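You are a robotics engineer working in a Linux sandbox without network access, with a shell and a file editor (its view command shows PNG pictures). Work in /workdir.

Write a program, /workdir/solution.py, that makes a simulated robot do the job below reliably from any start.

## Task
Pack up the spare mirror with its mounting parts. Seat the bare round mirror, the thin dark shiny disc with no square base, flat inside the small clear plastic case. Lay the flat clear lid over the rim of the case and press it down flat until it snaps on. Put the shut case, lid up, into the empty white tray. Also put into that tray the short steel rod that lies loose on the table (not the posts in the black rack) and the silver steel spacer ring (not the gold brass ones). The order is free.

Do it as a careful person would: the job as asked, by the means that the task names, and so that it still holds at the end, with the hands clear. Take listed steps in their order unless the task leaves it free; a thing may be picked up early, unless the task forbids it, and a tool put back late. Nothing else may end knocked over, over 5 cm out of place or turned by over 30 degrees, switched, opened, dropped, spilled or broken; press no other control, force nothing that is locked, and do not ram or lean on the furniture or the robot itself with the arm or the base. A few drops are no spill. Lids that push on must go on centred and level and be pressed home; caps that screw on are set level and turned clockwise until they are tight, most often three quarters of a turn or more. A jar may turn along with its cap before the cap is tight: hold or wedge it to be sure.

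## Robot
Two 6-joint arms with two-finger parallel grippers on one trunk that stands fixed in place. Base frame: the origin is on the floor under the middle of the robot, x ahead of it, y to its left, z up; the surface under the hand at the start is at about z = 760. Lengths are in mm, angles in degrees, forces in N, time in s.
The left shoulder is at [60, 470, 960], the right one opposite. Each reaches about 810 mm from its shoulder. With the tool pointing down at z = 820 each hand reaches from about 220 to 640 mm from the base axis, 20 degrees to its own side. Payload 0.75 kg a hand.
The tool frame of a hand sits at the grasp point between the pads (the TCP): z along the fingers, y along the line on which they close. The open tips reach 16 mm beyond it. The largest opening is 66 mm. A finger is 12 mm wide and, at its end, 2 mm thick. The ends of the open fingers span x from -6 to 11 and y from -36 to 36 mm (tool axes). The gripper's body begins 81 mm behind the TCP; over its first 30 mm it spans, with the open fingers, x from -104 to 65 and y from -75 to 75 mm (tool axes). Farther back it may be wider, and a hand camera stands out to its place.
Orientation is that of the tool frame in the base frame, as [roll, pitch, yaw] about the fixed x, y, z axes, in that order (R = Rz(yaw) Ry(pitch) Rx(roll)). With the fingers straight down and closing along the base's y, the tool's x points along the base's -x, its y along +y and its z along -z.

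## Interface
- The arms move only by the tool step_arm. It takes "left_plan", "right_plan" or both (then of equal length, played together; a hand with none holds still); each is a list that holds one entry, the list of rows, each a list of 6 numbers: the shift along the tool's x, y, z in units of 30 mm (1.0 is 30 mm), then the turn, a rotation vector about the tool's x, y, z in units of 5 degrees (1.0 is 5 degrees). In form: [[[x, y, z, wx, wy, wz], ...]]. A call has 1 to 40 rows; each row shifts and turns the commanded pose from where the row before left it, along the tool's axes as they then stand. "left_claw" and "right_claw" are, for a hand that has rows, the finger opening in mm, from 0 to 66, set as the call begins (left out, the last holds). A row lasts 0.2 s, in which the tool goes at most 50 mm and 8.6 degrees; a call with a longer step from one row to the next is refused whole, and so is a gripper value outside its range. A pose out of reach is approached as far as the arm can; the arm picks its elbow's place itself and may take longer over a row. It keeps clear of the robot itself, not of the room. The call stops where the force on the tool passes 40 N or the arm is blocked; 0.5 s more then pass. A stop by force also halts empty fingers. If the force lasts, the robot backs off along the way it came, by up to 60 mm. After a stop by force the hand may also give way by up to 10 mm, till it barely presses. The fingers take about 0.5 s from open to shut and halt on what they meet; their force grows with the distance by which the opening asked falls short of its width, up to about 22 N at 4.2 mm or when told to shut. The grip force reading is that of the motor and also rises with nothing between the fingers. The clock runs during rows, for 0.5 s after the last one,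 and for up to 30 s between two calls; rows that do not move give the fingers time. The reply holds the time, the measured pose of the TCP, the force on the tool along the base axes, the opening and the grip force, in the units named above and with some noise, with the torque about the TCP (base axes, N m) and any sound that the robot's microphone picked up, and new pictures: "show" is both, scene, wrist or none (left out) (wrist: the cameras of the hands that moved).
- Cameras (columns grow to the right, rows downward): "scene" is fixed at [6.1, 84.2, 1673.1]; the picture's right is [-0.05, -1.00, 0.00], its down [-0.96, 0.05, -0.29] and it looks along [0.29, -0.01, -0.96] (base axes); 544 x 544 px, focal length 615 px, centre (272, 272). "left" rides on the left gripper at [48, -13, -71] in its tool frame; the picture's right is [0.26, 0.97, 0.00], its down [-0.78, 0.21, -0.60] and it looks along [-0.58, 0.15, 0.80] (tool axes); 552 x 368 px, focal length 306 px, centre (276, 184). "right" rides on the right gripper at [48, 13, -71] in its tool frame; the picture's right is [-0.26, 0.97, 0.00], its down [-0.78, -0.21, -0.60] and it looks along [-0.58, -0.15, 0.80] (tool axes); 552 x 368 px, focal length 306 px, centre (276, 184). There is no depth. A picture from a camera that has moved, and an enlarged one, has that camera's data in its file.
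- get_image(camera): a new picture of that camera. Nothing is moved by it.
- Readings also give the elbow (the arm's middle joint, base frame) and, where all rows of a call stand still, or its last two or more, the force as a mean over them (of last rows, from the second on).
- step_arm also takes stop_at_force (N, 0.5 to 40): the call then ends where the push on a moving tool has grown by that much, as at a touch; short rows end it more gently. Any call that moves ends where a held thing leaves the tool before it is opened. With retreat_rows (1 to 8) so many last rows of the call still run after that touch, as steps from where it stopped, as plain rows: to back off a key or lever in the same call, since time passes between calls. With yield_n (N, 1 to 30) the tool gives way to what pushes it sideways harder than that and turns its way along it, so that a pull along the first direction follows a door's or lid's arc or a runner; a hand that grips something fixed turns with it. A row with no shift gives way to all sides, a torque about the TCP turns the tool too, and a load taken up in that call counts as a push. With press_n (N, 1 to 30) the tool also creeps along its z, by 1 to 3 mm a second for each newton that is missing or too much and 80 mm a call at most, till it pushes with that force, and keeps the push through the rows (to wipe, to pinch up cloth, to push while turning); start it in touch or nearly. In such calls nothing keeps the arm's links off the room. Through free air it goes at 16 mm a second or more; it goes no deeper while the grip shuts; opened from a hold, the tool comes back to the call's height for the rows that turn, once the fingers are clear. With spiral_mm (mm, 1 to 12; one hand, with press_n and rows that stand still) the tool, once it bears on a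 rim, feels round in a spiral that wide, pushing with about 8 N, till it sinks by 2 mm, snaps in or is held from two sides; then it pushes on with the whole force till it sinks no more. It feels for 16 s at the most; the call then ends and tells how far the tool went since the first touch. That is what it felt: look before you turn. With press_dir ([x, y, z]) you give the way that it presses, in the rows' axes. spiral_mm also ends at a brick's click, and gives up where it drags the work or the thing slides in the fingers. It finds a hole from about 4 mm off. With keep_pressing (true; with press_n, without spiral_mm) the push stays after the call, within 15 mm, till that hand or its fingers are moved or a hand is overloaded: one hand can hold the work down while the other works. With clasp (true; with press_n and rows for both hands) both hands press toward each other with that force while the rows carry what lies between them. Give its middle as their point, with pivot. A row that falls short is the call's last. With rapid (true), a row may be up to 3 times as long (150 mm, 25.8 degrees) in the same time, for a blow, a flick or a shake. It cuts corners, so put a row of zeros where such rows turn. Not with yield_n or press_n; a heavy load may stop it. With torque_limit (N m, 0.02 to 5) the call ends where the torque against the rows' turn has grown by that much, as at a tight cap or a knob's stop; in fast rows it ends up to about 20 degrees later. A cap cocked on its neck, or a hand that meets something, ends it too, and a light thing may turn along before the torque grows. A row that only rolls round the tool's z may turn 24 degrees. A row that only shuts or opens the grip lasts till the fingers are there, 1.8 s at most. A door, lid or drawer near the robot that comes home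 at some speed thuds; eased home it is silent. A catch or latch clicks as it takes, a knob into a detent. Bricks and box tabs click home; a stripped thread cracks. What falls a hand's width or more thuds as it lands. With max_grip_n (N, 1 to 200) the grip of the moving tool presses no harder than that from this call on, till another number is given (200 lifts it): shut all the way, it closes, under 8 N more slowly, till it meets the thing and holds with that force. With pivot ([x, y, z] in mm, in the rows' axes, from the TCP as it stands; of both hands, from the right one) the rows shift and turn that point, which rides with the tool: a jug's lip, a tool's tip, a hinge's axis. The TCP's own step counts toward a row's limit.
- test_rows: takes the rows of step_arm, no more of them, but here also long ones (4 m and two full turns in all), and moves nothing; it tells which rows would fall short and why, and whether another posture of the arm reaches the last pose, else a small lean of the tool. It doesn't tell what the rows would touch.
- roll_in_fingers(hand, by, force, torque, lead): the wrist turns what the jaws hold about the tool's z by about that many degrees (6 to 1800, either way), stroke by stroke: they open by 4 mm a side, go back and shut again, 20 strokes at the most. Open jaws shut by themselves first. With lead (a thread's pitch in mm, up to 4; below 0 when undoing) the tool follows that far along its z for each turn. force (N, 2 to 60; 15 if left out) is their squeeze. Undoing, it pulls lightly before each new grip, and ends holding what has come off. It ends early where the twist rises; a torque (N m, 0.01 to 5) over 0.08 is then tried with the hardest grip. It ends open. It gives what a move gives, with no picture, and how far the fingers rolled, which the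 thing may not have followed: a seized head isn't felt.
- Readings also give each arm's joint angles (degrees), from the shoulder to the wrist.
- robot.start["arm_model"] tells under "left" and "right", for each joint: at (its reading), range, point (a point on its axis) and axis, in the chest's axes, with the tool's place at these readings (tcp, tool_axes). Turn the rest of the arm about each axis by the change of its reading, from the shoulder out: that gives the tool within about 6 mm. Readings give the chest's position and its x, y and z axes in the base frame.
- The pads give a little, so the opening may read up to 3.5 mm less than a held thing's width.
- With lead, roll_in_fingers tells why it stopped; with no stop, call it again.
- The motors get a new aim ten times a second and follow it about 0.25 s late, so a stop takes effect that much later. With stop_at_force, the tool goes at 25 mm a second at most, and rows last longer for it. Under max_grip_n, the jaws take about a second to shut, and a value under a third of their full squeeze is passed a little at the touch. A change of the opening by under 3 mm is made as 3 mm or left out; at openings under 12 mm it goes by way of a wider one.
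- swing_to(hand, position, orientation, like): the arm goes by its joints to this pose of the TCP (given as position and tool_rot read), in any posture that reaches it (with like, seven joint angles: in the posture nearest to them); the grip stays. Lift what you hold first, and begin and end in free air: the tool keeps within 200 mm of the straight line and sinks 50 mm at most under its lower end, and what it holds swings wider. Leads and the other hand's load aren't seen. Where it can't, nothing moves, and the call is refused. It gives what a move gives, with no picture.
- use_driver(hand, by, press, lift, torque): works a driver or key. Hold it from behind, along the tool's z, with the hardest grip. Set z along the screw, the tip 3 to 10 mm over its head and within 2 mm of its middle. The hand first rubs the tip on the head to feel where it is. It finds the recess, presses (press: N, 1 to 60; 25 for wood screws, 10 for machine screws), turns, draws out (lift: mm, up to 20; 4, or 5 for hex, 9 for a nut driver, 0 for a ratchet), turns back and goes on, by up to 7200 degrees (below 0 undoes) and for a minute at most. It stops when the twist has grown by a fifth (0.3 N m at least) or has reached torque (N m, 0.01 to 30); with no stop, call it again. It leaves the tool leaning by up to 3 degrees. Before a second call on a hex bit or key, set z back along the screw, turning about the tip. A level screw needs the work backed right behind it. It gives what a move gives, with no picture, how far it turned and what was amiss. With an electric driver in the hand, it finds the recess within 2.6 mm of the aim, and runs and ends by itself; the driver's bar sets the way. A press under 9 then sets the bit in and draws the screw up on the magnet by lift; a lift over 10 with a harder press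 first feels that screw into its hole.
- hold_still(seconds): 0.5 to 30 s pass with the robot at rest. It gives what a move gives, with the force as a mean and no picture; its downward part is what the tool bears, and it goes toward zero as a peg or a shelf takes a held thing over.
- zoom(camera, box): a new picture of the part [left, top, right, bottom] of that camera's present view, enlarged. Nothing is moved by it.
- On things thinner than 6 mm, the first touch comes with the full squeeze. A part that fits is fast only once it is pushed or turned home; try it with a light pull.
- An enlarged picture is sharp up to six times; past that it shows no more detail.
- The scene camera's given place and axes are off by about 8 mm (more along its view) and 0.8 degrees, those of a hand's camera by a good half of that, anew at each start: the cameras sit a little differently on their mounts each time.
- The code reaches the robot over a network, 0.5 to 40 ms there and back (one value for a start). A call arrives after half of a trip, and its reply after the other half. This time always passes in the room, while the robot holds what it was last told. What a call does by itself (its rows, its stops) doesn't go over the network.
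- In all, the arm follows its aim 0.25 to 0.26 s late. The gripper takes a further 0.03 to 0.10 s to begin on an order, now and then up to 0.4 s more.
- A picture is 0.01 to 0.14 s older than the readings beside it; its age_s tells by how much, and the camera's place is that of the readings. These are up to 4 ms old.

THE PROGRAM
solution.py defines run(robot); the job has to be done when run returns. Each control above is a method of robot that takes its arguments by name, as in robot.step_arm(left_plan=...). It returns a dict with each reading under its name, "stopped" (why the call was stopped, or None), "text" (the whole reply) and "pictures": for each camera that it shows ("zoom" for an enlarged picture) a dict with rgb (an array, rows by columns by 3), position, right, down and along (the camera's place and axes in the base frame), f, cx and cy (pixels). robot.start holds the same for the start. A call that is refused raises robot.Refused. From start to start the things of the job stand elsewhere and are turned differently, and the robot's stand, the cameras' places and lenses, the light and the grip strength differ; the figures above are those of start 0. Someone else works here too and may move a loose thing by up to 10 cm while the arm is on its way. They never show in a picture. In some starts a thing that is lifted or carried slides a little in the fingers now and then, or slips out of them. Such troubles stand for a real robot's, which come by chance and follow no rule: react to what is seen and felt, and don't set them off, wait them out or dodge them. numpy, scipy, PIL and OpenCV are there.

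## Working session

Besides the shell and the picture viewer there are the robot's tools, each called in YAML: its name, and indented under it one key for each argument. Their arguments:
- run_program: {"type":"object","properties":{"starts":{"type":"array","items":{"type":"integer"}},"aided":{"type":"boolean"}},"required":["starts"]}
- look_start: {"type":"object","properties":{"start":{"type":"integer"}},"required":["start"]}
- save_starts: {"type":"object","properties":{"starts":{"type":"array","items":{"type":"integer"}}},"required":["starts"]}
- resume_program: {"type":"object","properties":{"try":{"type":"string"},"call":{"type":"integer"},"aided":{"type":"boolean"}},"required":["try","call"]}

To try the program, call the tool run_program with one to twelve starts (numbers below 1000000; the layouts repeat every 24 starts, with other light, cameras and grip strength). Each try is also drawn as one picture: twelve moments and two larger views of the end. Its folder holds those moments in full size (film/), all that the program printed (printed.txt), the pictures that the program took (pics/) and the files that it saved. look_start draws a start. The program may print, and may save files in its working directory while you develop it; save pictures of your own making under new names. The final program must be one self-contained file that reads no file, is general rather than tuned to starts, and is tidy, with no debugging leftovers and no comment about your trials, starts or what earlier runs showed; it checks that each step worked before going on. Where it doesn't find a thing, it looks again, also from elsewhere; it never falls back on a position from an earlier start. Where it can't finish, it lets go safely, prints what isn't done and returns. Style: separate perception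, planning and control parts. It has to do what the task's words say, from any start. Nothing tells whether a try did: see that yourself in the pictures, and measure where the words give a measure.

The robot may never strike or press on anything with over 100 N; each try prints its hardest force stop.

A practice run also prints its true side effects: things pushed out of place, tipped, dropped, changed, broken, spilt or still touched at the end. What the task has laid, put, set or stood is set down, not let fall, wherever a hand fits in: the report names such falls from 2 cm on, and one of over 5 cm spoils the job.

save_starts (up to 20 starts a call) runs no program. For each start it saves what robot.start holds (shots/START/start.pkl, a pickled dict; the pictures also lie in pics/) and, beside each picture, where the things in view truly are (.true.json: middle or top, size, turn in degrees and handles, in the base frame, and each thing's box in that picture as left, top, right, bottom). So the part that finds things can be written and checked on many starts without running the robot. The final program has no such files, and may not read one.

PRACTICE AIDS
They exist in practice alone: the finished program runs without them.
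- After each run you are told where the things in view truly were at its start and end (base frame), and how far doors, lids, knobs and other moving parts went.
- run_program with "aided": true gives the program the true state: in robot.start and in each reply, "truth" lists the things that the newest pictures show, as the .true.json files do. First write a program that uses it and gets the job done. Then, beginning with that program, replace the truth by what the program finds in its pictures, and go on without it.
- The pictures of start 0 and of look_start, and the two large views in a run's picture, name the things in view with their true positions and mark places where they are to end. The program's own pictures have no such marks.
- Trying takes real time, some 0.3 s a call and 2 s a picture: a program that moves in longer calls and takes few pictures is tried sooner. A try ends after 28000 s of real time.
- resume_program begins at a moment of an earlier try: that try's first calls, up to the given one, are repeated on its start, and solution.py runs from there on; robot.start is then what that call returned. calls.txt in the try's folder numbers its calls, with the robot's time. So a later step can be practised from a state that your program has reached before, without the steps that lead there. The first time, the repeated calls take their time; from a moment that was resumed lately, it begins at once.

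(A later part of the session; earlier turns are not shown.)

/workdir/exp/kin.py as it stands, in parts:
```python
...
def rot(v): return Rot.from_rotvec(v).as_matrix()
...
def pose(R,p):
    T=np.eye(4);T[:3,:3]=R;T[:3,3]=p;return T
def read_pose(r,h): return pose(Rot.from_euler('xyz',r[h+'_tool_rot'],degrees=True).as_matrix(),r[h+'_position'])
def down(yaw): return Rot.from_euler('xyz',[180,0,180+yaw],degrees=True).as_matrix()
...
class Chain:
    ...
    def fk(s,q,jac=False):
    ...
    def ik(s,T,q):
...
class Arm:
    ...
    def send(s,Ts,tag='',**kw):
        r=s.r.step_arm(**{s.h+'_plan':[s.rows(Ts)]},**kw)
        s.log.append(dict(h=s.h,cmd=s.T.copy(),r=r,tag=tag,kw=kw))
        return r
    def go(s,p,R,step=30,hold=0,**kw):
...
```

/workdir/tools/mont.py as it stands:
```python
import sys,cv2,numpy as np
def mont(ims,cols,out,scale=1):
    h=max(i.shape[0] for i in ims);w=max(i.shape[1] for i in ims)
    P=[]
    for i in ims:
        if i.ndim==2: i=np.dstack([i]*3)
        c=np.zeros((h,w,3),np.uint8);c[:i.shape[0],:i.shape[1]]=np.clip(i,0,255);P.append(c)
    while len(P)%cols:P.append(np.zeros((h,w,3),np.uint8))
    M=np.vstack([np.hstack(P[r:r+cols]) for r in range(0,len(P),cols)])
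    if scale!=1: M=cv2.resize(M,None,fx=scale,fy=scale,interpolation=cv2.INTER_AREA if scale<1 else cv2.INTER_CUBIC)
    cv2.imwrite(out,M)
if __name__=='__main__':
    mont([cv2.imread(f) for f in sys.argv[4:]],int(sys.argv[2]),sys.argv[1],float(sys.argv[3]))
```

run_program:
  starts: [0,1]
  aided: true

```text
start 0: the program ran to its end; ended at 53 s after 60 calls; force stops 0; side effects: none; picture: runs/004_start0/film.png
truly, at the start (base frame, mm): round mirror middle [259.0, -66.0, 763.0], turned -166.0 degrees; edge case top [337.0, 15.0, 764.0], turned -5.0 degrees; clear optics case middle [337.0, 15.0, 771.0], turned -5.0 degrees; drying tray top [353.0, 292.0, 761.0], turned -178.0 degrees; steel post middle [357.0, 162.0, 766.0], turned 91.0 degrees; drying tray middle [353.0, 292.0, 769.0], turned -178.0 degrees; steel spacer middle [225.0, 101.0, 765.0], turned -66.0 degrees; lid middle [535.0, 385.0, 943.0], turned -90.0 degrees; long optical post middle [510.0, -20.0, 803.0], turned -90.0 degrees; optics case lid middle [350.0, -140.0, 763.0], turned -90.0 degrees; short optical post middle [510.0, -60.0, 791.0], turned -90.0 degrees; deionised water bottle middle [535.0, 385.0, 854.0], turned -90.0 degrees; post rack middle [510.0, -80.0, 773.0], turned -90.0 degrees; lab beaker middle [535.0, 290.0, 807.0], turned -90.0 degrees; thumbscrew middle [508.0, 87.0, 775.0], turned -90.0 degrees; lid middle [520.0, 210.0, 810.0], turned -90.0 degrees
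truly, at the end (base frame, mm): round mirror middle [259.0, -66.0, 763.0], turned -166.0 degrees; edge case top [337.0, 15.0, 764.0], turned -5.0 degrees; clear optics case middle [337.0, 15.0, 771.0], turned -5.0 degrees; drying tray top [353.0, 292.0, 761.0], turned -178.0 degrees; steel post middle [357.0, 162.0, 766.0], turned 91.0 degrees; drying tray middle [353.0, 292.0, 769.0], turned -178.0 degrees; steel spacer middle [225.0, 101.0, 765.0], turned -66.0 degrees; optics case lid middle [350.0, -140.0, 763.0], turned -90.0 degrees; lid middle [535.0, 385.0, 943.0], turned -90.0 degrees; short optical post middle [510.0, -60.0, 791.0], turned -90.0 degrees; post rack middle [510.0, -80.0, 773.0], turned -90.0 degrees; long optical post middle [510.0, -20.0, 803.0], turned -90.0 degrees; deionised water bottle middle [535.0, 385.0, 854.0], turned -90.0 degrees; upper mirror knob middle [517.0, -232.0, 862.0], turned to 0.0 degrees (shut 0.0, open 120.0); lab beaker middle [535.0, 290.0, 807.0], turned -90.0 degrees; lower mirror knob middle [541.0, -208.0, 828.0], turned to 0.0 degrees (shut 0.0, open 120.0)
truly, parts that move: upper mirror knob turns from 0 (shut) to 120 (open) degrees: 0 at the start, 0 to 0 on the way, 0 at the end; lower mirror knob turns from 0 (shut) to 120 (open) degrees: 0 at the start, 0 to 0 on the way, 0 at the end
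37.45984077453613

start 1: the program ran to its end; ended at 52 s after 60 calls; force stops 0; side effects: none; picture: runs/004_start1/film.png
truly, at the start (base frame, mm): round mirror middle [229.0, -42.0, 763.0], turned 43.0 degrees; edge case top [318.0, -22.0, 764.0], turned -25.0 degrees; clear optics case middle [318.0, -22.0, 771.0], turned -25.0 degrees; drying tray top [281.0, 209.0, 761.0], turned -121.0 degrees; steel post middle [416.0, 19.0, 766.0], turned -70.0 degrees; drying tray middle [281.0, 209.0, 769.0], turned -121.0 degrees; steel spacer middle [340.0, 49.0, 765.0], turned 122.0 degrees; lid middle [535.0, 385.0, 943.0], turned -90.0 degrees; optics case lid middle [350.0, -140.0, 763.0], turned -90.0 degrees; long optical post middle [510.0, -20.0, 803.0], turned -90.0 degrees; upper mirror knob middle [517.0, -232.0, 862.0], turned to 0.0 degrees (shut 0.0, open 120.0); deionised water bottle middle [535.0, 385.0, 854.0], turned -90.0 degrees; short optical post middle [510.0, -60.0, 791.0], turned -90.0 degrees; lid middle [520.0, 210.0, 810.0], turned -90.0 degrees; lab beaker middle [535.0, 290.0, 807.0], turned -90.0 degrees; post rack middle [510.0, -80.0, 773.0], turned -90.0 degrees
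truly, at the end (base frame, mm): round mirror middle [229.0, -42.0, 763.0], turned 43.0 degrees; edge case top [318.0, -22.0, 764.0], turned -25.0 degrees; clear optics case middle [318.0, -22.0, 771.0], turned -25.0 degrees; drying tray top [281.0, 209.0, 761.0], turned -121.0 degrees; steel post middle [416.0, 19.0, 766.0], turned -70.0 degrees; drying tray middle [281.0, 209.0, 769.0], turned -121.0 degrees; steel spacer middle [340.0, 49.0, 765.0], turned 122.0 degrees; optics case lid middle [350.0, -140.0, 763.0], turned -90.0 degrees; lid middle [535.0, 385.0, 943.0], turned -90.0 degrees; short optical post middle [510.0, -60.0, 791.0], turned -90.0 degrees; post rack middle [510.0, -80.0, 773.0], turned -90.0 degrees; long optical post middle [510.0, -20.0, 803.0], turned -90.0 degrees; upper mirror knob middle [517.0, -232.0, 862.0], turned to 0.0 degrees (shut 0.0, open 120.0); deionised water bottle middle [535.0, 385.0, 854.0], turned -90.0 degrees; lower mirror knob middle [541.0, -208.0, 828.0], turned to 0.0 degrees (shut 0.0, open 120.0); lid middle [520.0, 210.0, 810.0], turned -90.0 degrees
truly, parts that move: upper mirror knob turns from 0 (shut) to 120 (open) degrees: 0 at the start, 0 to 0 on the way, 0 at the end; lower mirror knob turns from 0 (shut) to 120 (open) degrees: 0 at the start, 0 to 0 on the way, 0 at the end
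37.593103647232056
```

```bash
cd /workdir; cat > /tmp/t.py <<'E'
exec(open('exp/kin.py').read())
np.set_printoptions(precision=2,suppress=True,linewidth=200,floatmode='fixed',sign=' ')
import sys
st,L=pickle.load(open(sys.argv[1]+'/log.pkl','rb'))
c=Chain(st,'right');q0=None
for e in L[::int(sys.argv[2])]:
    r=e['r']
    q=np.radians(r['right_joint angles'])[J];T=read_pose(r,'right')
    qm=c.ik(T,q);qc=c.ik(e['cmd'],q)
    if q0 is None:q0=qc
    print(e['tag'][:3],r['t'],'%.2f'%np.degrees(qc-q0)[0],np.degrees(qm-q0),np.array(r['right_force']))
E
python3 /tmp/t.py runs/004_start0 1;python3 /tmp/t.py runs/004_start1 4
```

```text
go 1.6 0.00 [-0.21  1.55 -0.91  0.12  0.65  0.02] [10.10 14.40 -5.20]
saw 2.3 0.25 [ 0.03  1.43 -0.50  0.24  0.17 -0.10] [ 3.50  3.50 -5.50]
saw 3.0 0.50 [ 0.30  1.39 -0.52  0.25  0.23  0.16] [ 3.50  5.60 -5.40]
saw 3.8 0.75 [ 0.49  1.39 -0.54  0.76  0.30  0.48] [ 0.70 -1.00 -5.70]
saw 4.5 1.00 [ 0.77  1.35 -0.58  0.94  0.89  0.66] [-2.40 -5.40 -5.20]
saw 5.2 1.25 [ 1.12  1.35 -0.95  0.98  0.98  0.89] [-3.60 -7.10 -3.10]
saw 5.9 1.50 [ 1.44  1.35 -1.14  1.17  1.18  1.52] [-3.80 -8.40 -3.30]
saw 6.7 1.75 [ 1.53  1.35 -1.71  1.57  1.85  1.61] [ -5.70 -11.60  -1.30]
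saw 7.4 2.00 [ 1.94  1.34 -1.73  1.91  1.90  1.85] [-6.00 -9.80 -0.80]
saw 8.1 1.75 [ 1.91  1.37 -1.74  1.74  1.87  1.71] [-1.40 -2.50  2.50]
saw 8.9 1.50 [ 1.65  1.36 -1.75  1.73  1.89  1.65] [-0.30  1.40  1.50]
saw 9.6 1.25 [ 1.34  1.32 -1.68  1.60  1.57  1.51] [ 3.40  7.20  1.80]
saw 10.3 1.00 [ 1.08  1.33 -1.37  1.19  1.15  1.25] [ 5.40  9.90 -0.80]
saw 11.1 0.75 [ 0.73  1.31 -1.15  1.16  1.10  0.51] [ 5.90 11.10 -2.50]
saw 11.8 0.50 [ 0.63  1.31 -0.97  0.57  0.93  0.63] [ 8.20 12.70 -2.70]
saw 12.5 0.25 [ 0.36  1.31 -0.53  0.33  0.40  0.58] [ 7.00 14.30 -4.20]
saw 13.2 0.00 [ 0.24  1.36 -0.61  0.06  0.47  0.21] [ 7.00 11.10 -4.20]
saw 14.0 -0.25 [-0.17  1.08 -0.21  0.09  0.07 -0.23] [ 8.80 14.80 -5.30]
saw 14.8 -0.50 [-0.33  0.55  0.39 -0.34 -0.48 -0.45] [ 7.50 12.00 -5.10]
saw 15.5 -0.75 [-0.57  0.51  0.41 -0.60 -0.42 -0.54] [ 8.30 13.60 -4.70]
saw 16.4 -1.00 [-0.97  0.16  0.63 -0.62 -0.66 -0.82] [ 9.00 15.00 -4.90]
saw 17.3 -1.25 [-1.14 -0.14  0.96 -1.28 -1.28 -1.23] [ 9.90 13.90 -4.30]
saw 18.0 -1.50 [-1.26 -0.23  0.99 -1.45 -1.25 -1.26] [ 9.10 14.40 -6.20]
saw 18.8 -1.75 [-1.58 -0.38  1.11 -1.52 -1.31 -1.44] [ 8.60 14.30 -5.20]
saw 19.5 -2.00 [-1.91 -0.80  1.64 -1.78 -1.76 -2.11] [ 9.80 14.10 -4.30]
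saw 20.2 -1.75 [-1.89 -0.94  1.79 -1.76 -1.91 -2.00] [ 3.70  4.30 -5.30]
saw 21.1 -1.50 [-1.65 -1.01  1.93 -1.60 -1.94 -1.55] [ 0.40 -0.90 -6.20]
saw 21.8 -1.25 [-1.40 -1.00  1.86 -1.56 -1.66 -1.42] [ 0.70 -1.10 -3.00]
saw 22.5 -1.00 [-1.27 -1.06  1.38 -1.22 -1.06 -1.09] [-5.20 -8.60 -2.90]
saw 23.2 -0.75 [-1.01 -1.05  1.15 -0.93 -1.02 -1.00] [-5.90 -8.60 -2.20]
saw 24.0 -0.50 [-0.63 -1.05  1.16 -0.94 -1.01 -0.62] [-2.90 -5.90 -0.80]
saw 24.7 -0.25 [-0.44 -1.01  0.62 -0.45 -0.46 -0.30] [ -6.30 -10.40   0.70]
saw 25.4 -0.00 [-0.20 -0.96  0.37 -0.28 -0.22 -0.15] [ -8.30 -13.00   0.60]
saw 26.3 0.25 [ 0.16 -0.78  0.18  0.09  0.04  0.01] [ -8.90 -12.00   1.60]
saw 27.0 0.50 [ 0.20 -0.49 -0.18  0.47  0.37  0.05] [ -8.10 -13.30   0.50]
saw 27.7 0.75 [ 0.52 -0.41 -0.22  0.61  0.48  0.60] [ -7.10 -13.10   1.10]
saw 28.5 1.00 [ 0.92 -0.06 -0.61  0.73  0.82  0.93] [ -7.20 -14.90   0.50]
saw 29.3 1.25 [ 1.23  0.27 -0.80  0.96  0.91  1.53] [ -8.00 -14.00   0.80]
saw 30.0 1.50 [ 1.41  0.40 -0.94  1.16  1.28  1.50] [ -7.30 -13.30   0.80]
saw 30.8 1.75 [ 1.76  0.79 -1.48  1.29  1.73  1.79] [ -6.80 -14.30   0.70]
saw 31.6 2.00 [ 1.91  1.02 -1.69  1.69  1.94  2.24] [ -7.30 -13.10   0.50]
wai 33.1 2.00 [ 1.94  1.04 -1.74  2.02  1.99  2.20] [-5.10 -9.30  1.30]
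wai 34.7 2.00 [ 1.97  1.03 -1.73  1.94  1.92  2.17] [-4.50 -6.80  1.50]
wai 36.2 2.00 [ 1.98  1.06 -1.78  1.94  1.94  2.18] [-4.10 -7.00  1.80]
wai 37.7 2.00 [ 1.99  1.07 -1.80  1.94  1.95  2.19] [-4.10 -5.60  1.50]
jum 38.5 -1.00 [-0.72  0.25  0.80 -0.03 -0.41 -0.31] [ 9.60 14.20 -5.20]
wai 39.2 -1.00 [-0.77  0.13  0.89 -0.10 -0.46 -0.32] [ 8.50 14.50 -3.80]
wai 40.7 -1.00 [-0.81  0.09  0.92 -0.10 -0.45 -0.36] [ 6.40 10.40 -5.30]
jum 41.4 1.00 [ 0.86  0.06 -0.40  0.21  0.08  0.55] [ -8.70 -12.60   0.20]
wai 42.2 1.00 [ 0.98  0.06 -0.49  0.14  0.09  0.71] [ -7.10 -13.50   0.00]
wai 43.7 1.00 [ 0.95  0.06 -0.52  0.23  0.05  0.63] [ -5.60 -11.60   1.70]
jum 44.4 -2.00 [-1.72 -0.59  1.63 -0.79 -0.92 -0.78] [ 9.70 14.40 -4.60]
wai 45.2 -2.00 [-1.78 -0.69  1.75 -0.87 -1.03 -0.90] [ 9.20 15.10 -4.80]
wai 46.7 -2.00 [-1.78 -0.71  1.81 -0.87 -1.07 -0.90] [ 8.20 12.10 -3.50]
jum 47.4 2.00 [ 1.83  1.00 -1.48  0.73  0.63  0.84] [ -7.70 -13.70   0.40]
wai 48.2 2.00 [ 1.98  1.06 -1.56  0.83  0.58  0.95] [ -7.90 -14.00   1.30]
wai 49.7 2.00 [ 2.00  1.11 -1.68  0.83  0.64  0.96] [ -7.00 -10.80   2.10]
jum 50.4 -0.00 [ 0.33  1.15 -0.51  0.03  0.22  0.31] [ 8.30 13.90 -3.60]
wai 51.1 0.00 [ 0.28  1.09 -0.33  0.03  0.11  0.26] [ 8.10 14.40 -3.50]
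wai 52.7 0.00 [ 0.26  1.05 -0.29  0.03  0.10  0.24] [ 6.70 12.60 -3.70]
go 1.8 0.00 [ 0.00 -0.41 -1.02 -0.06  0.71  0.43] [ 1.10  2.40  5.80]
saw 4.7 1.00 [ 0.93  0.10 -0.80  0.50  0.75  1.07] [-3.90 -8.20  3.00]
saw 7.6 2.00 [ 1.92  1.15 -1.47  1.70  1.46  1.84] [ -7.70 -12.50   1.60]
saw 10.4 1.00 [ 1.15  1.24 -1.46  1.02  1.32  1.01] [ 3.80  9.20  0.90]
saw 13.3 -0.00 [ 0.14  1.18 -0.68  0.15  0.66  0.16] [ 6.80 10.50 -4.80]
saw 16.1 -1.00 [-0.93  0.21  0.84 -0.96 -0.97 -1.20] [10.20 14.10 -4.90]
saw 19.0 -2.00 [-1.83 -0.58  1.44 -1.95 -1.44 -1.64] [ 8.50 14.00 -5.00]
saw 21.9 -1.00 [-1.13 -0.63  1.41 -1.06 -1.49 -1.14] [-1.00 -3.00 -4.70]
saw 25.0 -0.00 [-0.14 -0.63  0.34 -0.17 -0.24 -0.05] [ -6.80 -11.40   0.40]
saw 27.9 1.00 [ 0.75  0.17 -0.61  1.07  0.62  0.69] [ -7.60 -12.80   0.80]
saw 30.7 2.00 [ 1.87  1.06 -1.44  1.78  1.60  1.85] [ -7.40 -13.20   1.90]
wai 36.8 2.00 [ 1.93  1.19 -1.73  1.77  1.76  1.92] [-4.20 -8.90  2.10]
jum 40.5 1.00 [ 0.74  0.12 -0.19  0.26  0.02  0.40] [ -5.90 -12.20  -0.10]
wai 44.1 -2.00 [-1.87 -0.42  1.51 -0.82 -0.84 -0.91] [ 8.50 14.00 -4.40]
wai 48.6 2.00 [ 2.10  1.31 -1.57  0.48  0.45  1.14] [-4.80 -9.40  2.00]
```

```bash
cd /workdir; cat > exp/ctl.py <<'E'
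BAND=np.radians([0.15,1.05,0.4,0.15,0.25,0.1])
def proj(p,X):
    d=np.array(X)-p['position']; z=d@p['along']
    return np.stack([p['cx']+p['f']*(d@p['right'])/z,p['cy']+p['f']*(d@p['down'])/z],-1)
def meas(a,r): return a.c.ik(read_pose(r,a.h),np.radians(r[a.h+'_joint angles'])[J])
def tiles(robot,LOG):
    r=robot.get_image(camera='scene');LOG.append(dict(tag='scene',r=r))
    sc=r['pictures']['scene']
    for y in [-170,0,170,340]:
        X=np.array([340,y,760.]);u=proj(sc,X);h=int(165*sc['f']/((X-sc['position'])@sc['along']))
        u=np.clip(u,h,544-h).astype(int)
        z=robot.zoom(camera='scene',box=[int(u[0]-h),int(u[1]-h),int(u[0]+h),int(u[1]+h)]);LOG.append(dict(tag='tile',r=z))
    return sc
E
cat exp/kin.py exp/ctl.py > solution.py; cat >> solution.py <<'E'
def run(robot):
    LOG=[]
    R=Arm(robot,'right',LOG);L=Arm(robot,'left',LOG)
    t=time.time()
    L.go([300,500,1020],down(0));R.go([300,-430,1000],down(0))
    sc=tiles(robot,LOG)
    R.go([330,-120,920],down(0),tag='pic',show='wrist')
    for p,y in [([330,-120,850],0),([330,-120,820],0),([330,-120,850],0),([340,-110,850],4),([330,-120,850],0),([320,-130,850],-4),([330,-120,850],0),([330,-120,850],90),([330,-120,850],170),([330,-120,850],-80),([240,0,850],0),([380,0,850],0),([400,-150,850],60),([300,-20,850],0)]:
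        R.go(p,down(y),tag='pic',show='wrist',hold=1)
    for w in [54,30,12,0,66]:
        R.send([R.T]*4,tag='finger',right_claw=w,show='wrist')
        LOG.append(dict(tag='fzoom',r=robot.zoom(camera='right',box=[138,46,414,230])))
    p=R.T[:3,3].copy()
    for d,n in [([0,0,-2],8),([0,0.5,0],14),([0.5,0,0],14)]:
        for i in range(n):
            p=p+d;R.go(p,down(0),tag='fine')
    rng=np.random.default_rng(0)
    r=LOG[-1]['r']
    for k in range(6):
        T=pose(down(rng.uniform(-3,3)),np.array([300,-20,830])+rng.uniform(-5,5,3));qt=R.c.ik(T,R.q)
        for i in range(4):
            e=qt-meas(R,r);qc=R.c.ik(R.T,R.q)
            qc=np.where(np.abs(e)>np.radians([.04,.05,.07,.15,.15,.2]),qt+BAND*np.sign(e),qc) if i==0 else np.where(np.abs(e)>np.radians([.04,.05,.07,.15,.15,.2]),np.where(np.sign(qc-qt+e)==np.sign(e),qc+e,qt+BAND*np.sign(e)),qc)
            r=R.send([R.c.fk(qc)]*2,tag='ctl');LOG[-1]['target']=T
    R.go([300,-150,950],down(0))
    for Rm in [rot([0,-np.pi/2,0])@down(0),rot([np.pi/2,0,0])@rot([0,-np.pi/2,0])@down(0)]:
        r=R.go([330,-50,1000],rot([0,0,1.0])@Rm,tag='side')
        u=np.clip(proj(sc,np.array(r['right_position'])-R.T[:3,2]*60),110,434).astype(int)
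        LOG.append(dict(tag='sidez',r=robot.zoom(camera='scene',box=[int(u[0]-110),int(u[1]-110),int(u[0]+110),int(u[1]+110)])))
    print(time.time()-t)
    pickle.dump((robot.start,LOG),open('log.pkl','wb'))
E
```

```text
(no output)
```

run_program:
  starts: [0,4]
  aided: true

```text
start 0: the program crashed; ended at 65 s after 70 calls; force stops 0; side effects: none; picture: runs/005_start0/film.png
truly, at the start (base frame, mm): round mirror middle [259.0, -66.0, 763.0], turned -166.0 degrees; edge case top [337.0, 15.0, 764.0], turned -5.0 degrees; clear optics case middle [337.0, 15.0, 771.0], turned -5.0 degrees; drying tray top [353.0, 292.0, 761.0], turned -178.0 degrees; steel post middle [357.0, 162.0, 766.0], turned 91.0 degrees; drying tray middle [353.0, 292.0, 769.0], turned -178.0 degrees; steel spacer middle [225.0, 101.0, 765.0], turned -66.0 degrees; lid middle [535.0, 385.0, 943.0], turned -90.0 degrees; long optical post middle [510.0, -20.0, 803.0], turned -90.0 degrees; optics case lid middle [350.0, -140.0, 763.0], turned -90.0 degrees; short optical post middle [510.0, -60.0, 791.0], turned -90.0 degrees; deionised water bottle middle [535.0, 385.0, 854.0], turned -90.0 degrees; post rack middle [510.0, -80.0, 773.0], turned -90.0 degrees; lab beaker middle [535.0, 290.0, 807.0], turned -90.0 degrees; thumbscrew middle [508.0, 87.0, 775.0], turned -90.0 degrees; lid middle [520.0, 210.0, 810.0], turned -90.0 degrees
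truly, at the end (base frame, mm): round mirror middle [259.0, -66.0, 763.0], turned -166.0 degrees; edge case top [337.0, 15.0, 764.0], turned -5.0 degrees; clear optics case middle [337.0, 15.0, 771.0], turned -5.0 degrees; drying tray top [353.0, 292.0, 761.0], turned -178.0 degrees; steel post middle [357.0, 162.0, 766.0], turned 91.0 degrees; drying tray middle [353.0, 292.0, 769.0], turned -178.0 degrees; steel spacer middle [225.0, 101.0, 765.0], turned -66.0 degrees; cured mirror middle [483.0, -400.0, 768.0], turned -98.0 degrees; optics case lid middle [350.0, -140.0, 763.0], turned -90.0 degrees; upper mirror knob middle [517.0, -232.0, 862.0], turned to 0.0 degrees (shut 0.0, open 120.0); lower mirror knob middle [541.0, -208.0, 828.0], turned to 0.0 degrees (shut 0.0, open 120.0); lid middle [535.0, 385.0, 943.0], turned -90.0 degrees; deionised water bottle middle [535.0, 385.0, 854.0], turned -90.0 degrees; post rack middle [510.0, -80.0, 773.0], turned -90.0 degrees; short optical post middle [510.0, -60.0, 791.0], turned -90.0 degrees; long optical post middle [510.0, -20.0, 803.0], turned -90.0 degrees
truly, parts that move: upper mirror knob turns from 0 (shut) to 120 (open) degrees: 0 at the start, 0 to 0 on the way, 0 at the end; lower mirror knob turns from 0 (shut) to 120 (open) degrees: 0 at the start, 0 to 0 on the way, 0 at the end
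Traceback (most recent call last):
  File "solution.py", line 94, in run
    r=R.send([R.c.fk(qc)]*2,tag='ctl');LOG[-1]['target']=T
  File "solution.py", line 47, in send
    r=s.r.step_arm(**{s.h+'_plan':[s.rows(Ts)]},**kw)
Refused: row 1 steps farther than a row can; nothing moved

start 4: the program crashed; ended at 65 s after 70 calls; force stops 0; side effects: none; picture: runs/005_start4/film.png
truly, at the start (base frame, mm): round mirror middle [225.0, -63.0, 763.0], turned -105.0 degrees; edge case top [378.0, -26.0, 764.0], turned -163.0 degrees; clear optics case middle [378.0, -26.0, 771.0], turned -163.0 degrees; drying tray top [393.0, 250.0, 761.0], turned 12.0 degrees; steel post middle [293.0, 143.0, 766.0], turned -174.0 degrees; drying tray middle [393.0, 250.0, 769.0], turned 12.0 degrees; steel spacer middle [391.0, 133.0, 765.0], turned -174.0 degrees; lid middle [520.0, 210.0, 810.0], turned -90.0 degrees; lid middle [535.0, 385.0, 943.0], turned -90.0 degrees; crystal jar middle [520.0, 210.0, 786.0], turned -90.0 degrees; lab beaker middle [535.0, 290.0, 807.0], turned -90.0 degrees; optics case lid middle [350.0, -140.0, 763.0], turned -90.0 degrees; thumbscrew middle [508.0, 133.0, 775.0], turned -90.0 degrees; deionised water bottle middle [535.0, 385.0, 854.0], turned -90.0 degrees; upper mirror knob middle [517.0, -232.0, 862.0], turned to 0.0 degrees (shut 0.0, open 120.0); long optical post middle [510.0, -20.0, 803.0], turned -90.0 degrees
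truly, at the end (base frame, mm): round mirror middle [225.0, -63.0, 763.0], turned -105.0 degrees; edge case top [378.0, -26.0, 764.0], turned -163.0 degrees; clear optics case middle [378.0, -26.0, 771.0], turned -163.0 degrees; drying tray top [393.0, 250.0, 761.0], turned 12.0 degrees; steel post middle [293.0, 143.0, 766.0], turned -174.0 degrees; drying tray middle [393.0, 250.0, 769.0], turned 12.0 degrees; steel spacer middle [391.0, 133.0, 765.0], turned -174.0 degrees; cured mirror middle [483.0, -400.0, 768.0], turned -98.0 degrees; optics case lid middle [350.0, -140.0, 763.0], turned -90.0 degrees; upper mirror knob middle [517.0, -232.0, 862.0], turned to 0.0 degrees (shut 0.0, open 120.0); lower mirror knob middle [541.0, -208.0, 828.0], turned to 0.0 degrees (shut 0.0, open 120.0); waveplate lever middle [564.0, -428.0, 854.0], turned to -0.0 degrees (shut 0.0, open 46.0); hex key middle [485.0, -540.0, 762.0], turned -90.0 degrees; lid middle [535.0, 385.0, 943.0], turned -90.0 degrees; deionised water bottle middle [535.0, 385.0, 854.0], turned -90.0 degrees; post rack middle [510.0, -80.0, 773.0], turned -90.0 degrees
truly, parts that move: upper mirror knob turns from 0 (shut) to 120 (open) degrees: 0 at the start, 0 to 0 on the way, 0 at the end; lower mirror knob turns from 0 (shut) to 120 (open) degrees: 0 at the start, 0 to 0 on the way, 0 at the end; waveplate lever turns from 0 (shut) to 46 (open) degrees: -0 at the start, -0 to -0 on the way, -0 at the end; filter wheel turns from 0 (shut) to 270 (open) degrees: 0 at the start, 0 to 0 on the way, 0 at the end
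Traceback (most recent call last):
  File "solution.py", line 94, in run
    r=R.send([R.c.fk(qc)]*2,tag='ctl');LOG[-1]['target']=T
  File "solution.py", line 47, in send
    r=s.r.step_arm(**{s.h+'_plan':[s.rows(Ts)]},**kw)
Refused: row 1 steps farther than a row can; nothing moved
```

```bash
cd /workdir; P=runs/005_start0/pics; ls $P | grep png | tr '\n' ' '; for f in $P/*_right.json; do echo; echo -n $(basename $f); cut -c1-120 $f | tr -d '\n'; done; echo; sed -n 8,26p runs/005_start0/calls.txt | tr '\n' ';'; python3 tools/mont.py v/a.png 4 0.6 runs/005_start0/film/*.png
```

```text
000_left.png 000_right.png 000_scene.png 004_scene.png 005_zoom.png 006_zoom.png 007_zoom.png 008_zoom.png 009_right.png 010_right.png 011_right.png 013_right.png 014_right.png 015_right.png 016_right.png 017_right.png 018_right.png 020_right.png 021_right.png 023_right.png 024_right.png 025_right.png 026_right.png 028_right.png 029_zoom.png 030_right.png 031_zoom.png 032_right.png 033_zoom.png 034_right.png 036_zoom.png 037_right.png 038_zoom.png 
000_right.json{"position": [304.0, -20.1, 1032.7], "right": [0.2568, 0.9664, -0.0136], "down": [0.7788, -0.1985, 0.595], "along": [0.5
009_right.json{"position": [278.9, -109.5, 994.6], "right": [0.2566, 0.9664, 0.0145], "down": [0.7709, -0.2137, 0.5999], "along": [0.5
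010_right.json{"position": [281.4, -105.2, 927.8], "right": [0.2563, 0.9664, 0.0195], "down": [0.7687, -0.216, 0.6021], "along": [0.58
011_right.json{"position": [281.9, -104.7, 899.0], "right": [0.2569, 0.9662, 0.0203], "down": [0.7682, -0.2169, 0.6024], "along": [0.5
013_right.json{"position": [279.6, -107.8, 909.1], "right": [0.2574, 0.966, -0.0219], "down": [0.7845, -0.1957, 0.5884], "along": [0.5
014_right.json{"position": [290.2, -99.9, 925.9], "right": [0.1887, 0.982, 0.013], "down": [0.7842, -0.1586, 0.6], "along": [0.5912, -
015_right.json{"position": [283.1, -107.1, 911.7], "right": [0.2554, 0.9667, -0.0148], "down": [0.7827, -0.1978, 0.5902], "along": [0.
016_right.json{"position": [273.9, -113.8, 913.4], "right": [0.3241, 0.9459, -0.0176], "down": [0.7666, -0.2516, 0.5908], "along": [0.
017_right.json{"position": [281.0, -106.6, 925.0], "right": [0.2597, 0.9656, 0.0117], "down": [0.7709, -0.2146, 0.5996], "along": [0.5
018_right.json{"position": [316.2, -167.3, 924.9], "right": [-0.9661, 0.258, -0.0013], "down": [0.2047, 0.7698, 0.6045], "along": [0.1
020_right.json{"position": [374.6, -140.2, 925.4], "right": [-0.4228, -0.9061, -0.0122], "down": [-0.7305, 0.3328, 0.5963], "along": [
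021_right.json{"position": [370.2, -91.6, 925.6], "right": [0.5441, -0.839, 0.0017], "down": [-0.6787, -0.439, 0.5887], "along": [-0.4
023_right.json{"position": [368.4, -88.9, 927.0], "right": [0.5531, -0.8331, 0.0082], "down": [-0.6785, -0.4446, 0.5847], "along": [-0
024_right.json{"position": [277.9, -190.9, 918.2], "right": [0.5565, -0.8308, 0.0136], "down": [-0.6704, -0.4393, 0.598], "along": [-0
025_right.json{"position": [257.5, -177.5, 917.0], "right": [0.6442, -0.7646, 0.0202], "down": [-0.6228, -0.509, 0.5941], "along": [-0
026_right.json{"position": [353.5, -362.4, 921.3], "right": [-0.3255, -0.9455, -0.0002], "down": [-0.7641, 0.2629, 0.5891], "along": [
028_right.json{"position": [353.6, -363.5, 921.3], "right": [-0.3338, -0.9426, -0.0039], "down": [-0.7605, 0.2668, 0.592], "along": [-
030_right.json{"position": [353.8, -363.7, 921.7], "right": [-0.3338, -0.9426, -0.0019], "down": [-0.7619, 0.2687, 0.5894], "along": [
032_right.json{"position": [353.9, -363.8, 921.7], "right": [-0.3319, -0.9433, -0.0028], "down": [-0.7623, 0.2665, 0.5898], "along": [
034_right.json{"position": [354.1, -363.9, 921.6], "right": [-0.3317, -0.9434, -0.0012], "down": [-0.7616, 0.267, 0.5905], "along": [-
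037_right.json{"position": [353.8, -363.5, 922.0], "right": [-0.3336, -0.9428, -0.0047], "down": [-0.7617, 0.2666, 0.5906], "along": [
8 8.2 s step_arm;9 9.5 s step_arm;10 10.4 s step_arm;11 11.4 s step_arm;12 12.3 s step_arm;13 13.4 s step_arm;14 14.3 s step_arm;15 15.2 s step_arm;16 18.6 s step_arm;17 21.7 s step_arm;18 24.1 s step_arm;19 24.8 s step_arm;20 26.5 s step_arm;21 27.5 s step_arm;22 30.0 s step_arm;23 31.6 s step_arm;24 31.6 s zoom;25 33.1 s step_arm;26 33.2 s zoom;
```

View /workdir/v/a.png

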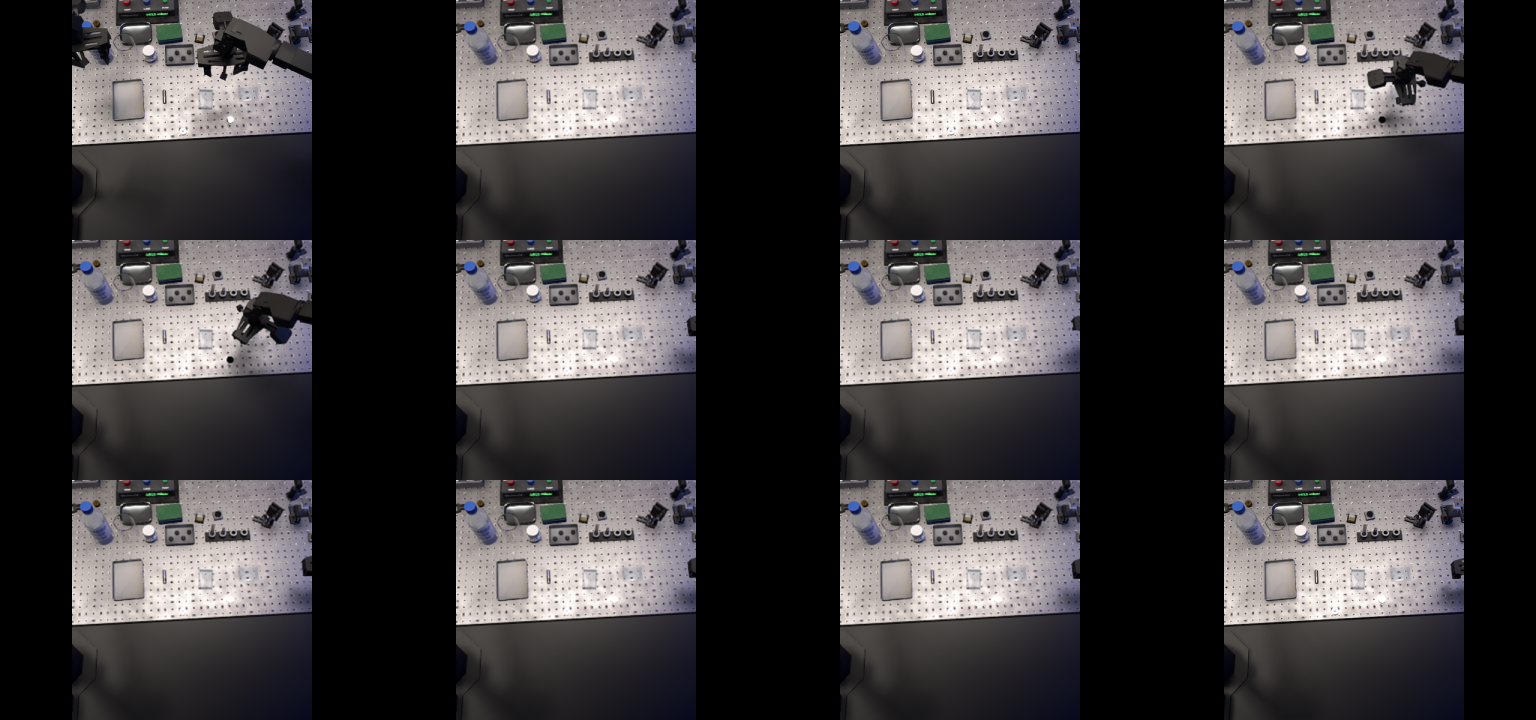

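```bash
cd /workdir; cat exp/kin.py exp/ctl.py > solution.py; cat >> solution.py <<'E'
def run(robot):
    LOG=[]
    try: body(robot,LOG)
    finally: pickle.dump((robot.start,LOG),open('log.pkl','wb'))
def body(robot,LOG):
    R=Arm(robot,'right',LOG);L=Arm(robot,'left',LOG)
    t=time.time()
    L.go([300,500,1020],down(0));R.go([300,-430,1000],down(0))
    sc=tiles(robot,LOG)
    R.go([330,-120,920],down(0),tag='pic',show='wrist')
    for p,y in [([330,-120,850],0),([330,-120,820],0),([330,-120,850],0),([340,-110,850],4),([330,-120,850],0),([320,-130,850],-4),([330,-120,850],0),([330,-120,850],160),([330,-120,850],80),([330,-120,850],-80),([240,0,850],0),([380,0,850],0),([400,-150,850],60),([300,-20,850],0)]:
        R.go(p,down(y),tag='pic',show='wrist',hold=1)
    for w in [54,30,12,0,66]:
        R.send([R.T]*4,tag='finger',right_claw=w,show='wrist')
        LOG.append(dict(tag='fzoom',r=robot.zoom(camera='right',box=[138,46,414,230])))
    p=R.T[:3,3].copy()
    for d,n in [([0,0,-2],8),([0,0.5,0],14),([0.5,0,0],14)]:
        for i in range(n):
            p=p+d;R.go(p,down(0),tag='fine')
    rng=np.random.default_rng(0)
    r=LOG[-1]['r']
    tol=np.radians([.04,.05,.07,.15,.15,.2])
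    for k in range(6):
        T=pose(down(rng.uniform(-3,3)),np.array([300,-20,835])+rng.uniform(-5,5,3));qt=R.c.ik(T,R.q)
        for i in range(4):
            qm=meas(R,r);e=qt-qm;qc=R.c.ik(R.T,R.q)
            new=qt+BAND*np.sign(e)
            if i: new=np.where((qc-qm)*np.sign(e)>0.6*BAND,qc+e,new)
            qc=np.where(np.abs(e)>tol,new,qc)
            r=R.send([R.c.fk(qc)]*2,tag='ctl');LOG[-1]['target']=T
    R.go([270,-230,850],down(0),tag='go',right_claw=30)
    R.go([270,-230,800],down(0),tag='pic',show='wrist')
    R.go([270,-230,760],down(0),step=2,tag='touch',stop_at_force=8,show='wrist')
    R.send([R.T]*3,tag='after')
    R.send([R.T]*5,tag='press',press_n=10,show='wrist')
    R.send([R.T]*3,tag='after')
    R.send([R.T]*5,tag='press',press_n=25,show='wrist')
    R.send([R.T]*3,tag='after')
    r=R.go(R.T[:3,3]+[0,0,60],down(0),tag='up',show='wrist')
    R.T=read_pose(r,'right')
    R.go([300,-150,960],down(0))
    for Rm in [rot([0,-np.pi/2,0])@down(0),rot([np.pi/2,0,0])@rot([0,-np.pi/2,0])@down(0)]:
        r=R.go([330,-50,1000],rot([0,0,1.0])@Rm,tag='side')
        u=np.clip(proj(sc,np.array(r['right_position'])-R.T[:3,2]*60),110,434).astype(int)
        LOG.append(dict(tag='sidez',r=robot.zoom(camera='scene',box=[int(u[0]-110),int(u[1]-110),int(u[0]+110),int(u[1]+110)])))
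    print(time.time()-t)
E
```

```text
(no output)
```

run_program:
  starts: [0,4]
  aided: true

```text
start 0: the program ran to its end; ended at 116 s after 106 calls; force stops 1, the hardest at 44 N; side effects: none; picture: runs/006_start0/film.png
truly, at the start (base frame, mm): round mirror middle [259.0, -66.0, 763.0], turned -166.0 degrees; edge case top [337.0, 15.0, 764.0], turned -5.0 degrees; clear optics case middle [337.0, 15.0, 771.0], turned -5.0 degrees; drying tray top [353.0, 292.0, 761.0], turned -178.0 degrees; steel post middle [357.0, 162.0, 766.0], turned 91.0 degrees; drying tray middle [353.0, 292.0, 769.0], turned -178.0 degrees; steel spacer middle [225.0, 101.0, 765.0], turned -66.0 degrees; lid middle [535.0, 385.0, 943.0], turned -90.0 degrees; long optical post middle [510.0, -20.0, 803.0], turned -90.0 degrees; optics case lid middle [350.0, -140.0, 763.0], turned -90.0 degrees; short optical post middle [510.0, -60.0, 791.0], turned -90.0 degrees; deionised water bottle middle [535.0, 385.0, 854.0], turned -90.0 degrees; post rack middle [510.0, -80.0, 773.0], turned -90.0 degrees; lab beaker middle [535.0, 290.0, 807.0], turned -90.0 degrees; thumbscrew middle [508.0, 87.0, 775.0], turned -90.0 degrees; lid middle [520.0, 210.0, 810.0], turned -90.0 degrees
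truly, at the end (base frame, mm): round mirror middle [259.0, -66.0, 763.0], turned -166.0 degrees; edge case top [362.0, -52.0, 764.0], turned -3.0 degrees; clear optics case middle [362.0, -52.0, 771.0], turned -3.0 degrees; drying tray top [353.0, 292.0, 761.0], turned -178.0 degrees; steel post middle [357.0, 162.0, 766.0], turned 91.0 degrees; drying tray middle [353.0, 292.0, 769.0], turned -178.0 degrees; steel spacer middle [225.0, 101.0, 765.0], turned -66.0 degrees; optics case lid middle [350.0, -140.0, 763.0], turned -90.0 degrees; lid middle [535.0, 385.0, 943.0], turned -90.0 degrees; long optical post middle [510.0, -20.0, 803.0], turned -90.0 degrees; short optical post middle [510.0, -60.0, 791.0], turned -90.0 degrees; upper mirror knob middle [517.0, -232.0, 862.0], turned to 0.0 degrees (shut 0.0, open 120.0); post rack middle [510.0, -80.0, 773.0], turned -90.0 degrees; deionised water bottle middle [535.0, 385.0, 854.0], turned -90.0 degrees; lower mirror knob middle [541.0, -208.0, 828.0], turned to 0.0 degrees (shut 0.0, open 120.0); thumbscrew middle [508.0, 87.0, 775.0], turned -90.0 degrees
truly, parts that move: upper mirror knob turns from 0 (shut) to 120 (open) degrees: 0 at the start, 0 to 0 on the way, 0 at the end; lower mirror knob turns from 0 (shut) to 120 (open) degrees: 0 at the start, 0 to 0 on the way, 0 at the end
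143.9010467529297

start 4: the program ran to its end; ended at 116 s after 106 calls; force stops 1, the hardest at 46 N; side effects: none; picture: runs/006_start4/film.png
truly, at the start (base frame, mm): round mirror middle [225.0, -63.0, 763.0], turned -105.0 degrees; edge case top [378.0, -26.0, 764.0], turned -163.0 degrees; clear optics case middle [378.0, -26.0, 771.0], turned -163.0 degrees; drying tray top [393.0, 250.0, 761.0], turned 12.0 degrees; steel post middle [293.0, 143.0, 766.0], turned -174.0 degrees; drying tray middle [393.0, 250.0, 769.0], turned 12.0 degrees; steel spacer middle [391.0, 133.0, 765.0], turned -174.0 degrees; lid middle [520.0, 210.0, 810.0], turned -90.0 degrees; lid middle [535.0, 385.0, 943.0], turned -90.0 degrees; crystal jar middle [520.0, 210.0, 786.0], turned -90.0 degrees; lab beaker middle [535.0, 290.0, 807.0], turned -90.0 degrees; optics case lid middle [350.0, -140.0, 763.0], turned -90.0 degrees; thumbscrew middle [508.0, 133.0, 775.0], turned -90.0 degrees; deionised water bottle middle [535.0, 385.0, 854.0], turned -90.0 degrees; upper mirror knob middle [517.0, -232.0, 862.0], turned to 0.0 degrees (shut 0.0, open 120.0); long optical post middle [510.0, -20.0, 803.0], turned -90.0 degrees
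truly, at the end (base frame, mm): round mirror middle [225.0, -63.0, 763.0], turned -105.0 degrees; edge case top [378.0, -26.0, 764.0], turned -163.0 degrees; clear optics case middle [378.0, -26.0, 771.0], turned -163.0 degrees; drying tray top [393.0, 250.0, 761.0], turned 12.0 degrees; steel post middle [293.0, 143.0, 766.0], turned -174.0 degrees; drying tray middle [393.0, 250.0, 769.0], turned 12.0 degrees; steel spacer middle [391.0, 133.0, 765.0], turned -174.0 degrees; optics case lid middle [350.0, -140.0, 763.0], turned -90.0 degrees; lid middle [535.0, 385.0, 943.0], turned -90.0 degrees; long optical post middle [510.0, -20.0, 803.0], turned -90.0 degrees; short optical post middle [510.0, -60.0, 791.0], turned -90.0 degrees; upper mirror knob middle [517.0, -232.0, 862.0], turned to 0.0 degrees (shut 0.0, open 120.0); post rack middle [510.0, -80.0, 773.0], turned -90.0 degrees; lower mirror knob middle [541.0, -208.0, 828.0], turned to 0.0 degrees (shut 0.0, open 120.0); deionised water bottle middle [535.0, 385.0, 854.0], turned -90.0 degrees; thumbscrew middle [508.0, 87.0, 775.0], turned -90.0 degrees
truly, parts that move: upper mirror knob turns from 0 (shut) to 120 (open) degrees: 0 at the start, 0 to 0 on the way, 0 at the end; lower mirror knob turns from 0 (shut) to 120 (open) degrees: 0 at the start, 0 to 0 on the way, 0 at the end; waveplate lever turns from 0 (shut) to 46 (open) degrees: -0 at the start, -0 to -0 on the way, -0 at the end; filter wheel turns from 0 (shut) to 270 (open) degrees: 0 at the start, 0 to 0 on the way, 0 at the end
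131.73442459106445
```

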